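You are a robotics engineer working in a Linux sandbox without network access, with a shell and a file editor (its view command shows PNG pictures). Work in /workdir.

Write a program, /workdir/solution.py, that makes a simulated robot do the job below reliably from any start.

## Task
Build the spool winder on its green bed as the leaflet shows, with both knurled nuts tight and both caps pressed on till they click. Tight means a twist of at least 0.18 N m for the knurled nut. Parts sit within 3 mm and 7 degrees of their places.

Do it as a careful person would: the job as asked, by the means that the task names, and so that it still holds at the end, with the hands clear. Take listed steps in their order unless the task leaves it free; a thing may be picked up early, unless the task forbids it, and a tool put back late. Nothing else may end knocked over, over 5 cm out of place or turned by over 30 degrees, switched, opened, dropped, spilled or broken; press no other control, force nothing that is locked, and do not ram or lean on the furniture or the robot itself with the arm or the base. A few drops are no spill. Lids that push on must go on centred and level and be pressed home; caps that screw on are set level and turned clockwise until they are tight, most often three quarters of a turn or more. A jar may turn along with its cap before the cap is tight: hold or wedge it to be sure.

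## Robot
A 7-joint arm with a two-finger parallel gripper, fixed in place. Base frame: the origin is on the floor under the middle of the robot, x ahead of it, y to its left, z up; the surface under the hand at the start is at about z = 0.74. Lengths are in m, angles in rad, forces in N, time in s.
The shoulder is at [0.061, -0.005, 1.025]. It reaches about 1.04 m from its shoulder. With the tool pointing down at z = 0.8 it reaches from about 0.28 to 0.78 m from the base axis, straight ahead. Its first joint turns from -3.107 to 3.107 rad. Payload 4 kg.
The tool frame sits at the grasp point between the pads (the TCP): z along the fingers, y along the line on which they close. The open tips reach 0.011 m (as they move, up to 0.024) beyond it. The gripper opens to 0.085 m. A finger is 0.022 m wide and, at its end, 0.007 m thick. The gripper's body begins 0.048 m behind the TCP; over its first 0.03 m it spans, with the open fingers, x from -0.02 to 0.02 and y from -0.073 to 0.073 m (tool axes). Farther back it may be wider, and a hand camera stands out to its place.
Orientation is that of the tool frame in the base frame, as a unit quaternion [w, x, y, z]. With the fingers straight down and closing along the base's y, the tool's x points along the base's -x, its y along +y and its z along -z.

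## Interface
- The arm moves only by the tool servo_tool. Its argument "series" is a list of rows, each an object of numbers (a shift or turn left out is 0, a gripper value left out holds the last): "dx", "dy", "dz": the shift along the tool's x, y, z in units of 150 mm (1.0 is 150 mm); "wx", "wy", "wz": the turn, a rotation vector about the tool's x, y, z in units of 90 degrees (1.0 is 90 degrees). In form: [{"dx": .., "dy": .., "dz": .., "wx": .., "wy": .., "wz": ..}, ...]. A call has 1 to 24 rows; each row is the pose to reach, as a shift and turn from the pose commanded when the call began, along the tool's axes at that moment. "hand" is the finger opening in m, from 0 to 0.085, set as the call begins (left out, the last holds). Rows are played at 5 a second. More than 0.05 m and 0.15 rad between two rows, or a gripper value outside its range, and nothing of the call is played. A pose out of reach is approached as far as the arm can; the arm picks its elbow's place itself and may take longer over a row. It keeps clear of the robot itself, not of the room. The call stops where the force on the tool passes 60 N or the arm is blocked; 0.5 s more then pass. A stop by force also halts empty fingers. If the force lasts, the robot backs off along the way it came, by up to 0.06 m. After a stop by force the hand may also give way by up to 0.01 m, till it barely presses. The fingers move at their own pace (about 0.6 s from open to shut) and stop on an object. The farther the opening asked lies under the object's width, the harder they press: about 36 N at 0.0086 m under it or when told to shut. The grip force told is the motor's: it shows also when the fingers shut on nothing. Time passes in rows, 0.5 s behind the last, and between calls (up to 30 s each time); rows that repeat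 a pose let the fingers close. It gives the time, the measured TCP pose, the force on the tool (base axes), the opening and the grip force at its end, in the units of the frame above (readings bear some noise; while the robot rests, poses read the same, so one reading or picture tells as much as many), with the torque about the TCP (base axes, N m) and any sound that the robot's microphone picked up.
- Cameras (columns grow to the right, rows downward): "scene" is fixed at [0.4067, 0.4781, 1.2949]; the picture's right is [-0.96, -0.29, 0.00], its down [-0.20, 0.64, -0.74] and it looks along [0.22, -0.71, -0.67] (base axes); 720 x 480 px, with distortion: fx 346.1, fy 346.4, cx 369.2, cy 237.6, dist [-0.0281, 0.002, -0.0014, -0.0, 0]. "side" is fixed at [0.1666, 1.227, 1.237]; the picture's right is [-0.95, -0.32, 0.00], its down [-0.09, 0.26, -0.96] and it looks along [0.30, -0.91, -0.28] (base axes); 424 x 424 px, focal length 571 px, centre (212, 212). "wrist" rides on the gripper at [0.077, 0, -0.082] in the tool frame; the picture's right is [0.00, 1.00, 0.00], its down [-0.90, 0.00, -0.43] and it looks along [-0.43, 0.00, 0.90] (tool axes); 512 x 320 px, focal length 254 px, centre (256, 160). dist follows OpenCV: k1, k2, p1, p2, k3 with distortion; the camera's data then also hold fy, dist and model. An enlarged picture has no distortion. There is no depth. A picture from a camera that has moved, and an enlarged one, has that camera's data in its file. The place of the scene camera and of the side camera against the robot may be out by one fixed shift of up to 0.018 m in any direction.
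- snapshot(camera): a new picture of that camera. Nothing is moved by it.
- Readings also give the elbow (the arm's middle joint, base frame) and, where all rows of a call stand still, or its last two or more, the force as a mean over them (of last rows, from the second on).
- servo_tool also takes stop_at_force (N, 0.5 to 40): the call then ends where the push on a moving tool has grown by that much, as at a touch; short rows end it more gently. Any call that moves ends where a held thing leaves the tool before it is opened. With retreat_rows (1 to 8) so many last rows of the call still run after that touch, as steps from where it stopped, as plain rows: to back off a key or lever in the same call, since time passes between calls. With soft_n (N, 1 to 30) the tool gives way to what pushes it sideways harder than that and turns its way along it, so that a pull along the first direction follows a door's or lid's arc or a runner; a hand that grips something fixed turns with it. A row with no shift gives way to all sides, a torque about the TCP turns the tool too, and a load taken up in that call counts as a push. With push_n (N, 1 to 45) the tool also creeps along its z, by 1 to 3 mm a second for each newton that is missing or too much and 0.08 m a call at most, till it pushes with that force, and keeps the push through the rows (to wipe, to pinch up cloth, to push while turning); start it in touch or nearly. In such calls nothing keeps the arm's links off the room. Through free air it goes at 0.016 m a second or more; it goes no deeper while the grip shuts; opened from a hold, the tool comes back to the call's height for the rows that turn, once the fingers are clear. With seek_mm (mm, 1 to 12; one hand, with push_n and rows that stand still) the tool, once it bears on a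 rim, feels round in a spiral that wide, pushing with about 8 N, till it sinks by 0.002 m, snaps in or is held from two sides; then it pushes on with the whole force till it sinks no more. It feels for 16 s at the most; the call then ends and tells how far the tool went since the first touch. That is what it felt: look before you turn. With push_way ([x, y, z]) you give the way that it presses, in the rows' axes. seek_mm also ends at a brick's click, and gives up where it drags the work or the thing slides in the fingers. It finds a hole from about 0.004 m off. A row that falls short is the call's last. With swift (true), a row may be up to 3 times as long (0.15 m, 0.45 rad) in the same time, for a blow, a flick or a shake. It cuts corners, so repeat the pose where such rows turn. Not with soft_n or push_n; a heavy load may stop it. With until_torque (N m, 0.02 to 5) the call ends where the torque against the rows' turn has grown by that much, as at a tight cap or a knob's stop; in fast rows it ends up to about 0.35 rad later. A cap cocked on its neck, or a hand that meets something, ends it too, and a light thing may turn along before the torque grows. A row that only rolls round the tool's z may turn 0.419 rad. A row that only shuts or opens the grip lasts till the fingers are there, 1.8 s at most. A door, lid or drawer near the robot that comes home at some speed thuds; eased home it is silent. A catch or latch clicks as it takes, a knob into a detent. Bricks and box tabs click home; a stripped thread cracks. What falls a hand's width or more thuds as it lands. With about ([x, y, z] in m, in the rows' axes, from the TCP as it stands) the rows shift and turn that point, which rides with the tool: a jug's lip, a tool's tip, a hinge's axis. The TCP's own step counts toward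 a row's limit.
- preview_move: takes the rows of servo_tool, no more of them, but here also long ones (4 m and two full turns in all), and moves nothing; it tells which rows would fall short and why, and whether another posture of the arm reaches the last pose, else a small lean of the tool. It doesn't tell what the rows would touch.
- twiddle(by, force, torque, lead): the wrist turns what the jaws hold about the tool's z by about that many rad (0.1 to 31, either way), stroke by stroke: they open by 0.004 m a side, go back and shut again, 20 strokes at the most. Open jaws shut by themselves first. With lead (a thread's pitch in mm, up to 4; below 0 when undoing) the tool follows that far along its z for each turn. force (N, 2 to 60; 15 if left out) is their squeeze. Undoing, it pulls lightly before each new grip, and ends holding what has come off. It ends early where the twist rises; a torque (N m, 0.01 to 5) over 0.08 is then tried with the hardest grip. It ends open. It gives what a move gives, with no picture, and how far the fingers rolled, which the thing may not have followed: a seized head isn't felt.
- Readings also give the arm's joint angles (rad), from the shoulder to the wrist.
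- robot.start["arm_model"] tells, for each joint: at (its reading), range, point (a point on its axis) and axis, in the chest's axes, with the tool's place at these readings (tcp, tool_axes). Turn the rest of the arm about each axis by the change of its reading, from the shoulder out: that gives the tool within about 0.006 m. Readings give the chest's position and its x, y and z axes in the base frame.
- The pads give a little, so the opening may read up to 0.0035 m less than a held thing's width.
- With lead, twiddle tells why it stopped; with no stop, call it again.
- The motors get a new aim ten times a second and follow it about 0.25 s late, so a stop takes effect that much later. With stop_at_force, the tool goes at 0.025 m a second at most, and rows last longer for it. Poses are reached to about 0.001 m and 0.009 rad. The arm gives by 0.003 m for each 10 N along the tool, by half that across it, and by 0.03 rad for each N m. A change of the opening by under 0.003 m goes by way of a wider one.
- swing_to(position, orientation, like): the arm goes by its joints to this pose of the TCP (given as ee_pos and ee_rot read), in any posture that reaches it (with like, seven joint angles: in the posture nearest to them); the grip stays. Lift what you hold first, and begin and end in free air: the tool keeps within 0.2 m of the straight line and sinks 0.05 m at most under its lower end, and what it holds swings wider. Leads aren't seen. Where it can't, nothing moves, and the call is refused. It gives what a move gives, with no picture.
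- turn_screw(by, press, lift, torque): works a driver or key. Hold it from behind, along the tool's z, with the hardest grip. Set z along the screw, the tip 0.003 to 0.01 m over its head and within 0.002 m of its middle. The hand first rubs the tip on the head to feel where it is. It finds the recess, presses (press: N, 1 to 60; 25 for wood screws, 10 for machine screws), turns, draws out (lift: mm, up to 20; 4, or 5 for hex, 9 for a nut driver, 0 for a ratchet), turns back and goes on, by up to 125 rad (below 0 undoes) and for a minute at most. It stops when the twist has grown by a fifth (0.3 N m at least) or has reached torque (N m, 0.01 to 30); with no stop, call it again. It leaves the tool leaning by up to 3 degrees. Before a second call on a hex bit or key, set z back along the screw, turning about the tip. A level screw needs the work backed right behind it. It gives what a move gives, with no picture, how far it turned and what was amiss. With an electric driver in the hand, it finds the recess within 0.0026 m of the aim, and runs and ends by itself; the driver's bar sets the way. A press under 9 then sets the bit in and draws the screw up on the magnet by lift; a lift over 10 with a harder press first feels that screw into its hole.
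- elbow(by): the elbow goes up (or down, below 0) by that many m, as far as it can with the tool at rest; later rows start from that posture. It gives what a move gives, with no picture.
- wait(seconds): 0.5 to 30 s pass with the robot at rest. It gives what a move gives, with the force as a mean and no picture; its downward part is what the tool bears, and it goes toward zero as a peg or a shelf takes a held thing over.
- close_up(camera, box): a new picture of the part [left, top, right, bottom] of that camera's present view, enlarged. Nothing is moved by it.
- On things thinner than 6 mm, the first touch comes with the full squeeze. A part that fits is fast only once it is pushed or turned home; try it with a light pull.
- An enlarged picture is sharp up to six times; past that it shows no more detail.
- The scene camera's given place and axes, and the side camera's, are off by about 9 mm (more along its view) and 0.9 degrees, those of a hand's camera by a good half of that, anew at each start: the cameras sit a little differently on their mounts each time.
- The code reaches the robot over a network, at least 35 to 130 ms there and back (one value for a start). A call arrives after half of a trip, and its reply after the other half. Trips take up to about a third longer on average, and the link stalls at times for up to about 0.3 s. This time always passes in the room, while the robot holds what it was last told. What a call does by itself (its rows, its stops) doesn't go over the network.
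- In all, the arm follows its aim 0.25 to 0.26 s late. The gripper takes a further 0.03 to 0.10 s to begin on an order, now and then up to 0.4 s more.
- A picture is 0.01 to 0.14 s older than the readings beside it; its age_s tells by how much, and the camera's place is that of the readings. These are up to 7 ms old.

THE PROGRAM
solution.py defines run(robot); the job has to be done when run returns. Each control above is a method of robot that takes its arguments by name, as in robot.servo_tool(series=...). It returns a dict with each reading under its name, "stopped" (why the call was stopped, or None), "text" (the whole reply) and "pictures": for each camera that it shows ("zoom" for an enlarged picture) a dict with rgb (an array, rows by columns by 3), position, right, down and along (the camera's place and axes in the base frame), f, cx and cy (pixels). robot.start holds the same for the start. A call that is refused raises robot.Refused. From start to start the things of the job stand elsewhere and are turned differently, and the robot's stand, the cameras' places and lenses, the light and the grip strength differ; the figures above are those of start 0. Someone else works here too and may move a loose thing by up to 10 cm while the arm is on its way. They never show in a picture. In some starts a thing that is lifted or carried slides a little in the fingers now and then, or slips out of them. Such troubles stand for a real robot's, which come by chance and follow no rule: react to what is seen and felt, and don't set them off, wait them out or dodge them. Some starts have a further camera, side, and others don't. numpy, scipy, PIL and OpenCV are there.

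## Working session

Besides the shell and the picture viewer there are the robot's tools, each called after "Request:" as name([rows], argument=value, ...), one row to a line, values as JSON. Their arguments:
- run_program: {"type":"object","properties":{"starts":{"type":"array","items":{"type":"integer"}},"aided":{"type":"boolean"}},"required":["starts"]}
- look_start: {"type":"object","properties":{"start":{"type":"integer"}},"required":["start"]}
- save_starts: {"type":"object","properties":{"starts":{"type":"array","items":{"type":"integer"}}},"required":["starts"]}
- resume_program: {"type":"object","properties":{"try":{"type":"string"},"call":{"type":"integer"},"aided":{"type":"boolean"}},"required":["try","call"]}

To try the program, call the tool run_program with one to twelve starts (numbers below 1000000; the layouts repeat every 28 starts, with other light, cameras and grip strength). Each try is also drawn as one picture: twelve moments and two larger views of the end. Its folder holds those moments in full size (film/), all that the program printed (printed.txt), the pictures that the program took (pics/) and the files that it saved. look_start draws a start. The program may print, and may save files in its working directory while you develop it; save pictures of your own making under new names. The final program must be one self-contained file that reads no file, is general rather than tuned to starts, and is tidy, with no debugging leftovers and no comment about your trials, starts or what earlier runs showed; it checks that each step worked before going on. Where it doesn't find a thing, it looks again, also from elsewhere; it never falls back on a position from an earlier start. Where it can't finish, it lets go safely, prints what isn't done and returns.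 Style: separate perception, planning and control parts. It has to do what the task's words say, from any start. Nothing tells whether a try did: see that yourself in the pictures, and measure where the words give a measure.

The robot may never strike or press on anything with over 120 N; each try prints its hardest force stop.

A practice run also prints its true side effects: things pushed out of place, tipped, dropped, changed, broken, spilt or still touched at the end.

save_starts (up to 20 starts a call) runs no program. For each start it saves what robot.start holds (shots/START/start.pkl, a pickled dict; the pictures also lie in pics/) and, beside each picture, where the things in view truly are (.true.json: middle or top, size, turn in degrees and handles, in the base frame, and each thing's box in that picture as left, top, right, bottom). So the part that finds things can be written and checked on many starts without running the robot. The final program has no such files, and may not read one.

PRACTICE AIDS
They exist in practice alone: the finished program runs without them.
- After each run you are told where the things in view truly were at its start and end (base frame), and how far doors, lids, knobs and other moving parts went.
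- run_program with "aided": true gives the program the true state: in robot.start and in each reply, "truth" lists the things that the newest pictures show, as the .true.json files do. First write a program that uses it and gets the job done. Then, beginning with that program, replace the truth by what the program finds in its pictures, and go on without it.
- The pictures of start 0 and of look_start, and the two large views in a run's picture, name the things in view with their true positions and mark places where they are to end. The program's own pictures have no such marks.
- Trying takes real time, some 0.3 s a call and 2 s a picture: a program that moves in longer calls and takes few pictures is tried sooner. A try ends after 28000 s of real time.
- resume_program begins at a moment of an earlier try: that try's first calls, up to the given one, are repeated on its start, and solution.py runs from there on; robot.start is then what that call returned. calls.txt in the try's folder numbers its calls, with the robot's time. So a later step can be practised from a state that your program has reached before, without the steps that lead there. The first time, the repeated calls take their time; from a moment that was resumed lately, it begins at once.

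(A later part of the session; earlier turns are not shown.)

```bash
cd /workdir; cat src/00*.py src/10*.py src/20*.py src/25*.py
```

```text
"""Builds the spool winder on its bed, step by step as the leaflet shows."""

from dataclasses import dataclass
from functools import cached_property, lru_cache

import cv2
import numpy as np
from scipy import ndimage
from scipy.optimize import least_squares
from scipy.spatial.transform import Rotation

# ---------------------------------------------------------------------------
# Geometry
# ---------------------------------------------------------------------------

MM = 1e-3
UP = np.array([0.0, 0.0, 1.0])


def turn(vector):
    return Rotation.from_rotvec(vector).as_matrix()


def rotvec(matrix):
    return Rotation.from_matrix(matrix).as_rotvec()


def about_z(angle):
    return turn(UP * angle)


def unit(vector):
    return vector / np.maximum(np.linalg.norm(vector, axis=-1, keepdims=True), 1e-12)


def wrap(angle, period=2 * np.pi):
    return (angle + period / 2) % period - period / 2


def level(vector):
    return np.array([vector[0], vector[1], 0.0])


def angle_between(a, b):
    return float(np.arctan2(np.linalg.norm(np.cross(a, b)), np.dot(a, b)))


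def swing_onto(a, b):
    """The least rotation that takes direction a to direction b."""
    return turn(unit(np.cross(a, b)) * angle_between(a, b))


def box_surface(low, high, spacing):
    axes = [np.linspace(a, b, max(2, int(np.ceil((b - a) / spacing)) + 1)) for a, b in zip(low, high)]
    grid = np.stack(np.meshgrid(*axes, indexing="ij"), -1).reshape(-1, 3)
    return grid[((grid == np.array(low)) | (grid == np.array(high))).any(1)]


class Pose:
    """A rigid placement; a @ b chains two of them and a(points) maps points."""

    def __init__(self, p=(0, 0, 0), R=None):
        self.p = np.array(p, float)
        self.R = np.eye(3) if R is None else np.array(R, float)

    def __call__(self, points):
        return np.asarray(points, float) @ self.R.T + self.p

    def __matmul__(self, other):
        return Pose(self(other.p), self.R @ other.R)

    def inverse(self):
        return Pose(-self.R.T @ self.p, self.R.T)

    def shifted(self, shift):
        return Pose(self.p + shift, self.R)

    def nudged(self, twist):
        """Shifted by twist[:3] and turned in place by twist[3:], in the outer axes."""
        return Pose(self.p + twist[:3], turn(twist[3:6]) @ self.R)

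    @property
    def yaw(self):
        return float(np.arctan2(self.R[1, 0], self.R[0, 0]))

    @property
    def lean(self):
        return angle_between(self.R[:, 2], UP)


# ---------------------------------------------------------------------------
# Perception: shapes
# ---------------------------------------------------------------------------

class Solid:
    """An upright prism or frustum (given in mm), or a hole of that form.

    The outline is a radius or a polygon that is star-shaped about `at`. Rims named in
    `creases` ("top", "foot") show as edges even where they are not on the silhouette.
    """

    def __init__(self, outline, foot, top, taper=1.0, at=(0, 0), hole=False, creases=("top",)):
        self.round = np.isscalar(outline)
        self.foot, self.top, self.taper = foot * MM, top * MM, taper
        self.at, self.hole, self.creases = np.array(at) * MM, hole, creases
        if self.round:
            self.radius = outline * MM
            angles = np.linspace(0, 2 * np.pi, int(np.clip(5 * outline, 20, 72)), endpoint=False)
            spokes = np.stack([np.cos(angles), np.sin(angles)], 1)
            self.rim, self.along = self.radius * spokes, spokes[:, ::-1] * [-1, 1]
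        else:
            corners = np.array(outline, float) * MM
            self.outline = cv2.convexHull(corners.astype(np.float32))[:, 0].astype(float)
            self.rim, self.along = self._sample(corners, 2 * MM)
            dense = np.concatenate([corners, self._sample(corners, 0.3 * MM)[0]])
            self.bearings = np.linspace(-np.pi, np.pi, 1441)
            self.radii = np.interp(self.bearings, np.arctan2(dense[:, 1], dense[:, 0]),
                                   np.linalg.norm(dense, axis=1), period=2 * np.pi)
            self.radius = self.radii.max()

    @staticmethod
    def _sample(corners, spacing):
        points, along = [], []
        for a, b in zip(corners, np.roll(corners, -1, 0)):
            count = max(1, int(round(np.linalg.norm(b - a) / spacing)))
            points += [a + (b - a) * (k + 0.5) / count for k in range(count)]
            along += [unit(b - a)] * count
        return np.array(points), np.array(along)

    @cached_property
    def corners(self):
        """Points on both rims that span the solid."""
        rim = self.rim[::max(1, len(self.rim) // 24)] if self.round else self.outline
        return np.concatenate([np.c_[self.at + rim * scale, np.full(len(rim), z)]
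                               for z, scale in ((self.foot, 1.0), (self.top, self.taper))])

    def contains(self, points, margin):
        flat, z = points[..., :2] - self.at, points[..., 2]
        radius = self.radius
        if not self.round:
            bearing = np.arctan2(flat[..., 1], flat[..., 0])
            radius = self.radii[((bearing + np.pi) * (720 / np.pi) + 0.5).astype(int)]
        radius = radius * (1 + (self.taper - 1) * (z - self.foot) / (self.top - self.foot))
        return ((np.hypot(flat[..., 0], flat[..., 1]) < radius - margin)
                & (z >= self.foot + min(margin, 0)) & (z <= self.top - min(margin, 0)))

    def curves(self, eye):
        """Points, tangents and crease flags of both rims and of the sides' outline."""
        curves = []
        for name, z, scale in (("foot", self.foot, 1.0), ("top", self.top, self.taper)):
            if name in self.creases or not self.hole:
                points = np.c_[self.at + self.rim * scale, np.full(len(self.rim), z)]
                curves.append((points, np.c_[self.along, np.zeros(len(points))], name in self.creases))
        height = self.top - self.foot
        if self.round and not self.hole and height >= 3 * MM:
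            flat = eye[:2] - self.at
            at_eye = self.radius * (1 + (self.taper - 1) * (eye[2] - self.foot) / height)
            if abs(at_eye) < np.linalg.norm(flat):
                count = int(height / (1.5 * MM))
                share = ((np.arange(count) + 0.5) / count)[:, None]
                for side in (-1, 1):
                    bearing = np.arctan2(flat[1], flat[0]) + side * np.arccos(at_eye / np.linalg.norm(flat))
                    spoke = self.radius * np.array([np.cos(bearing), np.sin(bearing)])
                    a, b = np.r_[self.at + spoke, self.foot], np.r_[self.at + spoke * self.taper, self.top]
                    curves.append((a + share * (b - a), np.tile(unit(b - a), (count, 1)), True))
        return curves


class Ring(Solid):
    """An upright ring of wire whose axis is x."""

    def __init__(self, height, radius, wire):
        super().__init__(rectangle(2 * wire, 2 * (radius + wire)), height - radius, height + radius + wire)
        angles = np.linspace(-0.9, np.pi + 0.9, 40)
        spokes = np.stack([0 * angles, np.cos(angles), np.sin(angles)], 1)
        self.middle, self.loop, self.wire = height * MM, radius * MM, wire * MM
        self.core, self.run = UP * self.middle + self.loop * spokes, np.cross([1, 0, 0], spokes)

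    def contains(self, points, margin):
        outward = np.hypot(points[..., 1], points[..., 2] - self.middle) - self.loop
        return np.hypot(outward, points[..., 0]) < self.wire - margin

    def curves(self, eye):
        out = self.wire * unit(np.cross(self.run, eye - self.core))
        return [(self.core + side * out, self.run, False) for side in (-1, 1)]


class Shape:
    """A union of solids less its holes, standing on z = 0."""

    RAY_STEPS = MM * np.r_[0.5, 1, 1.5, np.arange(2, 12, 1.0), np.arange(12, 90, 3.0)]

    def __init__(self, *solids):
        self.solids = solids
        self.height = max(s.top for s in solids if not s.hole)
        self.hull = np.concatenate([s.corners for s in solids if not s.hole])
        self.radius = np.linalg.norm(self.hull[:, :2], axis=1).max()

    def contains(self, points, margin=0.12 * MM):
        inside = np.zeros(points.shape[:-1], bool)
        for solid in self.solids:
            if not solid.hole:
                inside |= solid.contains(points, margin)
        for solid in self.solids:
            if solid.hole:
                inside &= ~solid.contains(points, -margin)
        return inside

    def contour(self, eye):
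        """Points and tangents of the edges that show from `eye` (in the shape's frame)."""
        curves = [curve for solid in self.solids for curve in solid.curves(eye)]
        points = np.concatenate([c[0] for c in curves])
        tangents = np.concatenate([c[1] for c in curves])
        crease = np.concatenate([np.full(len(c[0]), c[2]) for c in curves])
        rays = unit(eye - points)[:, None]
        covered = self.contains(points[:, None] + rays * self.RAY_STEPS[:, None]).any(1)
        backed = self.contains(points[:, None] - rays * self.RAY_STEPS[:6, None]).any(1)
        shown = ~covered & (crease | ~backed)
        return points[shown], tangents[shown]


def rectangle(length, width):
    return [(length / 2, -width / 2), (length / 2, width / 2), (-length / 2, width / 2), (-length / 2, -width / 2)]


def cogs(count, root, tip, root_share, tip_share):
    """The outline of a gear with a tooth on the x axis; shares are parts of the pitch."""
    corners = ((root, -root_share), (tip, -tip_share), (tip, tip_share), (root, root_share))
    angles = [(radius, 2 * np.pi * (k + share / 2) / count) for k in range(count) for radius, share in corners]
    return [(radius * np.cos(angle), radius * np.sin(angle)) for radius, angle in angles]


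# ---------------------------------------------------------------------------
# The kit. Lengths in mm; the bed's frame stands on the table under the large
# gear's pin, with x along the row of pins.
# ---------------------------------------------------------------------------

BED_TOP = 12
PINS = {  # x, y, height over the bed, radius, radius of the flat top
    "left stud": (-51, 0, 32, 4.0, 3.0), "axle": (0, 0, 62, 3.7, 2.8), "idler pin": (58, 0, 14.8, 2.7, 1.85),
    "spindle pin": (94.4, 0, 19.8, 2.7, 1.85), "right stud": (143, 0, 32, 4.0, 3.0),
    "cone pin": (136.9, 60.9, 44.7, 4.7, 3.2),
}
SOCKET = (67, 66.8)
BOLTS = ((-60, -31), (171.1, -31), (171.1, 81.9), (-60, 79.9))
PLATE = Solid(rectangle(249, 129), 0, BED_TOP, at=(55.5, 25))
SOCKET_SOLIDS = (Solid(8.7, BED_TOP, BED_TOP + 13.7, at=SOCKET),
                 Solid(4.8, BED_TOP, BED_TOP + 13.7, at=SOCKET, hole=True))
BOLT_SOLIDS = tuple(Solid(3.45, BED_TOP, BED_TOP + 2, at=at) for at in BOLTS)
BED = Shape(PLATE, *SOCKET_SOLIDS, *BOLT_SOLIDS,
            *(Solid(r, BED_TOP, BED_TOP + h, at=(x, y)) for x, y, h, r, _ in PINS.values()))
BED_MARKS = Shape(*SOCKET_SOLIDS, *(Solid(3.45, BED_TOP + 1.8, BED_TOP + 2, at=at) for at in BOLTS),
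                  *(Solid(r, BED_TOP + h - 0.1, BED_TOP + h, at=(x, y)) for x, y, h, _, r in PINS.values()))
BED_MIDDLE = np.array([*PLATE.at, 0.0])

PAINTS = {  # mean and spread of log red/green, log blue/green and log brightness, against the table's
    "table": ((0, 0, -0.1), (0.02, 0.02, 0.35)), "green": ((-0.06, -0.14, -0.2), (0.04, 0.035, 0.3)),
    "white": ((0.1, -0.07, 0.2), (0.03, 0.03, 0.25)), "cream": ((0.12, -0.2, 0.1), (0.04, 0.045, 0.3)),
    "black": ((0.08, -0.05, -1.3), (0.07, 0.06, 0.45)), "brown": ((0.4, -0.29, -0.75), (0.07, 0.06, 0.25)),
    "tan": ((0.32, -0.39, -0.25), (0.04, 0.06, 0.3)), "gold": ((0.25, -0.78, -0.25), (0.08, 0.2, 0.4)),
    "red": ((0.82, -0.12, -0.6), (0.2, 0.06, 0.3)), "blue": ((-0.18, 0.26, -0.35), (0.08, 0.08, 0.3)),
    "purple": ((0.35, 0.35, -0.65), (0.08, 0.12, 0.3)),
}


@dataclass(eq=False)
class Grip:
    """A way to hold a part."""

    width: float                 # between the pads
    floor: float                 # height of the finger tips over the part's foot
    closing: tuple = ()          # directions (degrees, the part's frame) in which the pads may close; else any
    x: float = 0.0               # where along the part


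@dataclass(eq=False)
class Kind:
    """A sort of part: how it looks and how it is held."""

    name: str
    shape: Shape
    paints: tuple
    grips: tuple
    symmetry: int = 0            # times that it looks the same in a turn; 0 if it is round
    teeth: int = 0
    detail: Shape = None         # the small feature that tells its yaw
    bare: int = 0                # how many of its last solids are unpainted steel
    rest: float = 0.0            # height of its foot over the table where it is laid out
    most_tilt: float = 25.0      # degrees that the tool may lean when it is fitted

    @property
    def painted(self):
        return [s for s in self.shape.solids[:len(self.shape.solids) - self.bare] if not s.hole]


def bore(radius, height, x=0.0):
    return Solid(radius, 0, height, at=(x, 0), hole=True)


def crank_plate():
    side = [(38.7, 4.4), (37.2, 7.7), (33.7, 9.3), (-7.2, 13.65), (-29.4, 13.65), (-32.9, 12.15), (-34.4, 8.65)]
    return Solid(side + [(x, -y) for x, y in side[::-1]], 0, 10.2, at=(20, 0))


BOTH = ("top", "foot")
DRIVE = Solid(rectangle(14.2, 14.2), 44.3, 54)
EYE = Ring(56.8, 5.9, 1.25)
LARGE_GEAR = Kind(
    "large gear",
    Shape(Solid(cogs(30, 33.2, 38.15, 0.64, 0.24), 0, 9), Solid(10.6, 9, 44.3, creases=BOTH), DRIVE, bore(4.25, 54)),
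    ("cream",), (Grip(21.2, 20),), symmetry=2, teeth=30, detail=Shape(DRIVE))
MEDIUM_GEAR = Kind(
    "medium gear",
    Shape(Solid(cogs(18, 18.7, 23.65, 0.68, 0.2), 0, 9), Solid(8.55, 9, 15.1, creases=BOTH), bore(3.4, 15.1)),
    ("blue",), (Grip(47, 2, tuple(range(10, 180, 20))),), symmetry=18, teeth=18)
SPINDLE_GEAR = Kind(
    "spindle gear",
    Shape(Solid(cogs(12, 11.6, 16.4, 0.7, 0.21), 0, 9), Solid(6.7, 9, 24.5, creases=BOTH), Solid(3.4, 24.5, 73.2)),
    ("red",), (Grip(14, 12),), symmetry=12, teeth=12, bare=1)
SPACER = Kind("spacer", Shape(Solid(8.2, 0, 16), bore(4.9, 16)), ("black",), (Grip(16.4, 3),))
CONE_DISC = Kind("cone disc", Shape(Solid(23.7, 0, 9.8), bore(5.95, 9.8)), ("brown",), (Grip(47.4, 2),))
BRIDGE = Kind(
    "gear bridge",
    Shape(Solid(rectangle(221.6, 33.6), 0, 8.2), bore(4.9, 8.2, -97), bore(11.9, 8.2, -46), bore(8.8, 8.2, 48.4),
          bore(4.9, 8.2, 97)),
    ("white",), (Grip(33.6, -3, (90,)),), symmetry=1, rest=12)
NUT = Kind("knurled nut", Shape(Solid(8.5, 0, 4, creases=()), Solid(12.45, 4, 13.9), bore(5, 13.9)),
           ("gold",), (Grip(25, 4.5),), most_tilt=0)
GUIDE = Kind(
    "thread guide",
    Shape(Solid(4, 0, 12, creases=()), Solid(6.6, 12, 47.4, creases=("foot",)),
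          Solid(6.6, 47.4, 51.1, 0.35, creases=()), EYE),
    ("gold",), (Grip(13.2, 24),), symmetry=2, detail=Shape(EYE), bare=1, rest=2)
CRANK = Kind(
    "crank handle",
    Shape(crank_plate(), Solid(rectangle(15.7, 15.7), 0, 10.2, hole=True),
          Solid(6, 10.2, 32, 1.41, at=(48.1, 0), creases=()), Solid(8.48, 32, 39.5, 0.72, at=(48.1, 0), creases=())),
    ("black", "brown"), (Grip(27.3, 2, (90,)), Grip(73.1, 2, (0,), 22.15)), symmetry=1)
SPOOL = Kind(
    "bare spool",
    Shape(Solid(14.9, 0, 3), Solid(8.4, 3, 37, creases=()), Solid(14.9, 37, 40.1, creases=()), bore(4.1, 40.1)),
    ("tan", "brown"), (Grip(29.8, 22),))
CONE = Kind(
    "silk cone",
    Shape(Solid(20.8, 0, 5, creases=()), Solid(20.7, 5, 65.5, 0.7, creases=()),
          Solid(9.6, 65.5, 73, 0.875, creases=("foot",))),
    ("purple", "tan"), (Grip(33, 48),))
CRANK_CAP = Kind("crank cap", Shape(Solid(10.4, 0, 11.9, creases=()), Solid(10.4, 11.9, 15.2, 0.57, creases=())),
                 ("gold",), (Grip(20.8, 3),), most_tilt=0)
SPOOL_CAP = Kind("spool cap", Shape(Solid(8.4, 0, 11.8, creases=()), Solid(8.4, 11.8, 14.9, 0.59, creases=())),
                 ("red",), (Grip(16.8, 3),), most_tilt=0)


@dataclass(eq=False)
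class Seat:
    """Where a part belongs: its foot in the bed's frame, and the height at which it begins to slide on."""

    kind: Kind
    x: float
    y: float
    z: float
    entry: float
    fastening: str = "slide"


LEAFLET = (
    Seat(LARGE_GEAR, 0, 0, 0, 62), Seat(MEDIUM_GEAR, 58, 0, 0, 15), Seat(SPINDLE_GEAR, 94.4, 0, 0, 20),
    Seat(SPACER, -51, 0, 0, 32), Seat(SPACER, 143, 0, 0, 32), Seat(CONE_DISC, 136.9, 60.9, 0, 45),
    Seat(BRIDGE, 46, 0, 16, 74),
    Seat(NUT, -51, 0, 24, 32, "screw"), Seat(NUT, 143, 0, 24, 32, "screw"), Seat(GUIDE, *SOCKET, 2, 14),
    Seat(CRANK, 0, 0, 44.3, 62), Seat(SPOOL, 94.4, 0, 24.5, 74), Seat(CONE, 136.9, 60.9, 10, 45),
    Seat(CRANK_CAP, 0, 0, 54.5, 62, "press"), Seat(SPOOL_CAP, 94.4, 0, 66.4, 74, "press"),
)
KINDS = tuple(dict.fromkeys(seat.kind for seat in LEAFLET))
```

```bash
cd /workdir; cat src/15*.py src/30*.py src/32*.py src/34*.py
```

```text
def tip_reach(opening):
    """How far the finger tips stand beyond the TCP."""
    return np.sqrt(0.057 ** 2 - ((opening - 0.011) / 2) ** 2) - 0.0328


def finger_boxes(opening):
    """Corner pairs of boxes, in the tool's frame, round the pads and the links behind them."""
    half, tip = opening / 2, tip_reach(opening)
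    boxes = [((-0.011, half, tip - 0.019), (0.011, half + 0.009, tip)),
             ((-0.011, half, tip - 0.038), (0.011, half + 0.014, tip - 0.019)),
             ((-0.020, half, tip - 0.062), (0.020, half + 0.032, tip - 0.038))]
    mirror = np.array([1, -1, 1])
    return [(np.minimum(side * low, side * high), np.maximum(side * low, side * high))
            for low, high in np.array(boxes) for side in (1, mirror)]


# ---------------------------------------------------------------------------
# Perception: pictures and fitting shapes to their edges
# ---------------------------------------------------------------------------

class View:
    """One picture of the hand camera.

    `mount` corrects the camera's given place and `tint` is the table's colour in this light.
    """

    EDGE_FLOOR = 4.0

    def __init__(self, picture, mount, tool=None, opening=None, tint=None):
        axes = np.stack([picture["right"], picture["down"], picture["along"]], 1)
        self.given = Pose(picture["position"], Rotation.from_matrix(axes).as_matrix())
        self.camera = self.given @ mount
        self.tool, self.opening, self.tint = tool, opening, tint
        self.f = picture["f"]
        self.centre = np.array([picture["cx"], picture["cy"]]) - 0.5
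        self.rgb = np.asarray(picture["rgb"])
        self.size = np.array(self.rgb.shape[1::-1])
        self.smooth = cv2.GaussianBlur(self.rgb.astype(np.float32), (0, 0), 0.9)

    def pixels(self, local):
        return local[..., :2] / np.maximum(local[..., 2:], 1e-3) * self.f + self.centre

    def project(self, points):
        return self.pixels(self.camera.inverse()(points))

    def on_plane(self, pixels, z):
        flat = (np.asarray(pixels, float) - self.centre) / self.f
        rays = np.concatenate([flat, np.ones_like(flat[..., :1])], -1) @ self.camera.R.T
        return self.camera.p + rays * (z - self.camera.p[2]) / np.minimum(rays[..., 2:], -1e-3)

    def inside(self, pixels, border=2):
        return ((pixels > border) & (pixels < self.size - 1 - border)).all(-1)

    def sample(self, pixels, image=None):
        pixels = pixels.astype(np.float32)
        return cv2.remap(self.smooth if image is None else image, pixels[..., 0], pixels[..., 1],
                         cv2.INTER_LINEAR, borderMode=cv2.BORDER_REPLICATE)

    def pixel_size(self, point):
        return self.camera.inverse()(point)[2] / self.f

    @cached_property
    def colour(self):
        logs = np.log(self.smooth + 10)
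        return np.stack([logs[..., 0] - logs[..., 1], logs[..., 2] - logs[..., 1], logs.mean(2)], 2)

    @cached_property
    def paint(self):
        """The likeliest paint of each pixel."""
        return np.argmin([np.log1p((((self.colour - self.tint - mean) / spread) ** 2).sum(2) / 8) * 5.5
                          + np.log(spread).sum() for mean, spread in np.float32(list(PAINTS.values()))], 0)

    def shows(self, paints):
        return np.isin(self.paint, [list(PAINTS).index(name) for name in paints]) & self.clear

    def cover(self, bodies, grow=0):
        """The pixels behind those convex bodies, each given by its corners, and within `grow` of them."""
        mask = np.zeros(self.size[::-1], np.uint8)
        for corners in bodies:
            pixels = np.clip(self.project(corners), -1e4, 1e4).astype(np.float32)
            cv2.fillConvexPoly(mask, np.round(cv2.convexHull(pixels) * 16).astype(np.int32), 1, cv2.LINE_8, 4)
        return widened(mask, grow)

    @cached_property
    def clear(self):
        """The pixels that the fingers leave free."""
        return ~self.cover([self.tool(box_surface(*box, 1.0)) for box in finger_boxes(self.opening)], self.f / 90)

    def behind_fingers(self, points):
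        """Which points the pads or the fingers' links hide."""
        if self.tool is None:
            return np.zeros(len(points), bool)
        to_tool = self.tool.inverse()
        start, eye = to_tool(points), to_tool(self.camera.p)
        hidden = np.zeros(len(points), bool)
        for low, high in finger_boxes(self.opening):
            with np.errstate(divide="ignore", invalid="ignore"):
                a, b = (low - 0.6 * MM - start) / (eye - start), (high + 0.6 * MM - start) / (eye - start)
            hidden |= np.maximum(np.minimum(a, b).max(1), 0) < np.minimum(np.maximum(a, b).min(1), 1)
        return hidden

    def outline(self, shape, placed, hide=None):
        """The visible edge points of a shape placed in the camera's frame, their pixels and normals."""
        points, tangents = shape.contour(placed.inverse().p)
        pixels = self.pixels(placed(points))
        run = self.pixels(placed(points + 0.1 * MM * tangents)) - pixels
        world = (self.camera @ placed)(points)
        keep = self.inside(pixels) & ~self.behind_fingers(world)
        if hide is not None:
            keep &= ~hide(world, self.camera.p)
        return points[keep], pixels[keep], unit(run[keep])[:, ::-1] * [1, -1]

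    def edges(self, pixels, normals, reach):
        """Offset along each normal of the best edge within `reach` pixels, and its strength."""
        steps = np.arange(-np.ceil(reach) - 1.5, np.ceil(reach) + 1.6, 0.5)
        profile = self.sample(pixels[:, None] + steps[None, :, None] * normals[:, None])
        slope = np.linalg.norm(profile[:, 3:] - profile[:, :-3], axis=2) / 1.5
        places = (steps[3:] + steps[:-3]) / 2
        before, here, after = slope[:, :-2], slope[:, 1:-1], slope[:, 2:]
        peak = (here >= before) & (here > after)
        merit = np.where(peak, np.sqrt(here) * np.exp(-0.5 * (places[1:-1] / reach) ** 2), 0)
        best, rows = merit.argmax(1), np.arange(len(pixels))
        a, b, c = before[rows, best], here[rows, best], after[rows, best]
        offset = places[1:-1][best] + 0.25 * (a - c) / np.minimum(a - 2 * b + c, -1e-6)
        found = peak[rows, best]
        return np.where(found, offset, 0), np.where(found, b, 0)

    def best_shift(self, pixels, normals, reach):
        """The shift of an outline, up to `reach` pixels, that lies best on edges, and its merit."""
        stride = max(1.0, reach / 16)
        if getattr(self, "_stride", None) != stride:
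            soft = cv2.GaussianBlur(self.smooth, (0, 0), 0.6 * stride)
            gx, gy = (cv2.Sobel(soft, cv2.CV_32F, *order) * (stride / 8) for order in ((1, 0), (0, 1)))
            self._stride = stride
            self._tensor = np.stack([(gx * gx).sum(2), (gx * gy).sum(2), (gy * gy).sum(2)], 2)
        skip = max(1, len(pixels) // 160)
        pixels, normals = pixels[::skip], normals[::skip]
        steps = np.arange(-reach, reach + 0.1, stride)
        shifts = np.stack(np.meshgrid(steps, steps), -1).reshape(-1, 2)
        spots = pixels[:, None] + shifts[None]
        tensor = self.sample(spots, self._tensor)
        mix = np.stack([normals[:, 0] ** 2, 2 * normals[:, 0] * normals[:, 1], normals[:, 1] ** 2], 1)
        across = np.maximum(np.einsum("nsk,nk->ns", tensor, mix), 0)
        aligned = across / (tensor[..., 0] + tensor[..., 2] + 1e-3)
        merit = (np.sqrt(across) / (np.sqrt(across) + 12) * aligned * self.inside(spots)).mean(0)
        return shifts[merit.argmax()], float(merit.max())


def widened(mask, pixels):
    return cv2.distanceTransform((mask == 0).astype(np.uint8), cv2.DIST_L2, 3) <= pixels


def fit_edges(shape, views, place, start, spread, reaches, hide=None):
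    """Refine the parameters of place(x, view), the shape's pose in a view's camera frame.

    `spread` is how far each parameter may be off. Returns the parameters and the share
    of the outline that lies on an edge.
    """
    x, spread, share = np.array(start, float), np.array(spread, float), 0.0
    for reach in reaches:
        rows, gaps, strengths = [], [], []
        for view in views:
            points, pixels, normals = view.outline(shape, place(x, view), hide)
            if len(points) < 8:
                continue
            offset, strength = view.edges(pixels, normals, reach)
            moved = [view.pixels(place(x + step, view)(points)) - pixels for step in np.diag(spread) * 1e-3]
            rows.append(np.stack([(m * normals).sum(1) * 1e3 for m in moved], 1))
            gaps.append(offset)
            strengths.append(strength)
        if not rows:
            return x, 0.0
        jacobian, gap, strength = np.concatenate(rows), np.concatenate(gaps), np.concatenate(strengths)
        trust = np.clip(strength / (3 * View.EDGE_FLOOR), 0, 1) ** 2
        step, weight = np.zeros(len(x)), trust
        for scale in (reach, reach / 2, max(0.8, reach / 4)):
            weight = trust / (1 + ((gap - jacobian @ step) / scale) ** 2) ** 2 / 4
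            step = np.linalg.solve((jacobian.T * weight) @ jacobian + np.eye(len(x)),
                                   (jacobian.T * weight) @ gap - (x - start) / spread)
        x = x + step * spread
        share = float(np.mean((np.abs(gap - jacobian @ step) < 2.0) & (strength > View.EDGE_FLOOR)))
    return x, share


def standing(height):
    """A placement for fit_edges: x, y and yaw of a shape whose foot is at that height."""
    return lambda x, view: view.camera.inverse() @ Pose([x[0], x[1], height], about_z(x[2]))


def slide_to_edges(shape, view, pose, reach, hide=None):
    """Shift a shape sideways, by up to `reach`, to where its outline best lies on edges."""
    placed = view.camera.inverse() @ pose
    points, pixels, normals = view.outline(shape, placed, hide)
    if len(points) < 12:
        return pose, 0.0
    middle = pose(points).mean(0)
    shift, merit = view.best_shift(pixels, normals, reach * view.f / np.linalg.norm(middle - view.camera.p))
    return pose.shifted(view.on_plane(view.project(middle) + shift, middle[2]) - middle), merit


def fit_standing(kind, view, guess, reach, yaw_doubt=np.pi, hide=None):
    """The pose of an upright part near `guess`, and the share of its outline that was seen."""
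    period = 2 * np.pi / (kind.teeth or kind.symmetry or 1)
    stride = min(period / 6, 0.003 / kind.shape.radius)
    span = min(yaw_doubt, period / 2) if kind.symmetry else 0
    turns = np.arange(-np.floor(span / stride), np.floor(span / stride) + 0.5) * stride
    tries = [slide_to_edges(kind.shape, view, guess.nudged(np.r_[0, 0, 0, 0, 0, t]), reach, hide) for t in turns]
    place, fits = standing(guess.p[2]), []
    for pose, _ in sorted(tries, key=lambda t: -t[1])[:2]:
        fits.append(fit_edges(kind.shape, [view], place, [*pose.p[:2], pose.yaw], [0.003, 0.003, 0.1],
                              (8, 5, 3, 2.5), hide))
    x, share = max(fits, key=lambda fit: fit[1])
    if kind.teeth > kind.symmetry and yaw_doubt > period / 2:
        x[2] = max(x[2] + period * np.arange(kind.teeth // kind.symmetry),
                   key=lambda yaw: drive_merit(view, place([x[0], x[1], yaw], view)))
    return Pose([x[0], x[1], guess.p[2]], about_z(x[2])), share


def drive_merit(view, placed):
    """How well the large gear's square drive lies on edges."""
    points, pixels, normals = view.outline(LARGE_GEAR.shape, placed)
    square = (points[:, 2] > 0.05) & (np.linalg.norm(points[:, :2], axis=1) > 0.006)
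    if not square.any():
        return 0.0
    offset, strength = view.edges(pixels[square], normals[square], 3)
    return float(np.mean(strength / (strength + 4) * np.exp(-(offset / 2.5) ** 2)))


def fit_held(kind, view, held, spread=1.0):
    """The pose of a part in the fingers (tool frame), which may have slid or swung from `held`."""
    pivot = np.array([0, 0, tip_reach(view.opening) - 0.006])
    to_camera = view.camera.inverse() @ view.tool

    def pose(x):
        swing = Pose(pivot + x[:3], turn([x[3], x[4], 0])) @ Pose(-pivot)
        return swing @ held @ Pose(R=about_z(x[5]))

    spreads = np.array([0.003, 0.0005, 0.003, 0.01, 0.1, 0.05]) * spread
    x, share = fit_edges(kind.shape, [view], lambda x, _: to_camera @ pose(x), np.zeros(6), spreads,
                         (12, 8, 5, 3, 2.5))
    return pose(x), share


def calibrate(views, bed):
    """The camera's true seat on the hand, and the bed's pose, from pictures of the bed."""
    def mount(x):
        return Pose(x[:3], turn(x[3:6]))

    def bed_pose(x):
        return bed.nudged(np.r_[x[6:9], 0, 0, x[9]])

    def place(x, view):
        return (view.given @ mount(x)).inverse() @ bed_pose(x)

    spread = np.array([0.004] * 3 + [0.008] * 3 + [0.01, 0.01, 0.0005, 0.03])
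    sightings = []
    for view in views:
        points, pixels, normals = view.outline(BED, place(np.zeros(10), view))
        shift, _ = view.best_shift(pixels, normals, 0.06 * view.f)
        sightings.append((view, points.mean(0), view.pixels(place(np.zeros(10), view)(points.mean(0))) + shift))

    def misses(scaled):
        x = scaled * spread
        return np.r_[np.concatenate([(v.pixels(place(x, v)(point)) - seen) / 3 for v, point, seen in sightings]), scaled]

    x = least_squares(misses, np.zeros(10), loss="soft_l1").x * spread
    x, _ = fit_edges(BED, views, place, x, spread, (12, 8, 5))
    x[8] = 0.0
    x, share = fit_edges(BED_MARKS, views, place, x, spread, (5, 4, 3, 2, 2))
    return mount(x), bed_pose(x), share


# ---------------------------------------------------------------------------
# Perception: finding things by their paint
# ---------------------------------------------------------------------------

@dataclass(eq=False)
class Part:
    kind: Kind
    pose: Pose
    score: float = 0.0

    @property
    def bodies(self):
        return [self.pose(solid.corners) for solid in self.kind.shape.solids if not solid.hole]

    @property
    def middle(self):
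        hull = self.kind.shape.hull
        return self.pose((hull.min(0) + hull.max(0)) / 2)


def commonest_colour(view):
    colours = view.colour[view.clear]
    counts, *edges = np.histogram2d(colours[:, 0], colours[:, 1], 60, [(-0.3, 0.3)] * 2)
    peak = np.unravel_index(ndimage.gaussian_filter(counts, 1).argmax(), counts.shape)
    hue = [edge[k] + 0.005 for edge, k in zip(edges, peak)]
    return np.median(colours[np.linalg.norm(colours[:, :2] - hue, axis=1) < 0.025], 0)


def blobs(mask, least):
    """The pixels (column, row) of each connected patch that has at least so many."""
    count, labels, stats, _ = cv2.connectedComponentsWithStats(mask.astype(np.uint8))
    return [np.argwhere(labels == k)[:, ::-1] for k in range(1, count) if stats[k, cv2.CC_STAT_AREA] >= least]


def find_green(view, table):
    """The middle of the largest green patch, and the bed's two possible poses if all of it shows."""
    patches = blobs(ndimage.binary_opening(view.shows(["green"]), iterations=2), 1000)
    if not patches:
        return None, []
    points = view.on_plane(max(patches, key=len), table + BED_TOP * MM)[:, :2]
    (x, y), sides, degrees = cv2.minAreaRect(points.astype(np.float32))
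    middle, yaw = np.array([x, y, table]), np.radians(degrees + 90 * (sides[1] > sides[0]))
    if np.abs(np.sort(sides)[::-1] - np.ptp(PLATE.outline, axis=0)).max() > 0.015:
        return middle, []
    return middle, [Pose(middle, about_z(angle)) @ Pose(-BED_MIDDLE) for angle in (yaw, yaw + np.pi)]


def match_paint(view, kind, pose, reach, visible):
    """Shift a part by up to `reach` to where it best covers its paint; the score is their overlap."""
    middle = Part(kind, pose).middle
    scale = view.pixel_size(middle)
    body = view.cover([pose(solid.corners) for solid in kind.painted])
    whole = view.project(pose(np.concatenate([solid.corners for solid in kind.painted])))
    if not view.inside(whole, -0.004 / scale).all() or body.sum() < 20:
        return Part(kind, pose)
    band, span = int(0.005 / scale) + 1, int(reach / scale) + 1
    left, top, width, height = cv2.boundingRect(body.astype(np.uint8))

    def window(mask, border):
        padded = np.pad(mask, border)
        return padded[top:top + height + 2 * border, left:left + width + 2 * border].astype(np.float32)

    def overlap(mask, stencil):
        return cv2.matchTemplate(window(mask, band + span), stencil, cv2.TM_CCORR)

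    body = window(body, band)
    rim = (widened(body, band) & ~widened(body, 1)).astype(np.float32)
    painted = view.shows(kind.paints) & visible
    score = overlap(painted, body) / (np.maximum(overlap(visible, body), 0.85 * body.sum()) + overlap(painted, rim))
    ground = overlap(view.shows(["table", "green"]), rim) / (overlap(visible, rim) + 1)
    score *= np.clip(ground / 0.4, 0, 1)
    row, column = np.unravel_index(score.argmax(), score.shape)
    seen = view.on_plane(view.project(middle) + [column - span, row - span], middle[2])
    return Part(kind, pose.shifted(seen - middle), float(score.max()))


def sight_parts(view, table, visible):
    """The upright parts that the visible pixels show."""
    sightings = []
    for kind in KINDS:
        foot, shape = table + kind.rest * MM, kind.shape
        level_of_paint = foot + kind.painted[0].top / 2 if kind.symmetry == 1 else foot + kind.painted[-1].top / 2
        for patch in blobs(view.shows(kind.paints[:1]) & visible, 20):
            points = view.on_plane(patch, level_of_paint)
            centre, spread = points.mean(0), np.ptp(points[:, :2], axis=0).max()
            if not 0.7 * shape.radius < spread < 2.5 * shape.radius + shape.height:
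                continue
            yaws = [0.0]
            if kind.symmetry == 1:
                axis = np.linalg.eigh(np.cov(points[:, :2].T))[1][:, 1]
                yaws = np.arctan2(axis[1], axis[0]) + np.add.outer([0, np.pi], [-0.1, 0, 0.1]).ravel()
            guesses = [Pose([*centre[:2], foot], about_z(yaw)) @ Pose([*-kind.painted[0].at, 0]) for yaw in yaws]
            sightings.append(max((match_paint(view, kind, guess, spread / 3, visible) for guess in guesses),
                                 key=lambda part: part.score))
    return sightings
```

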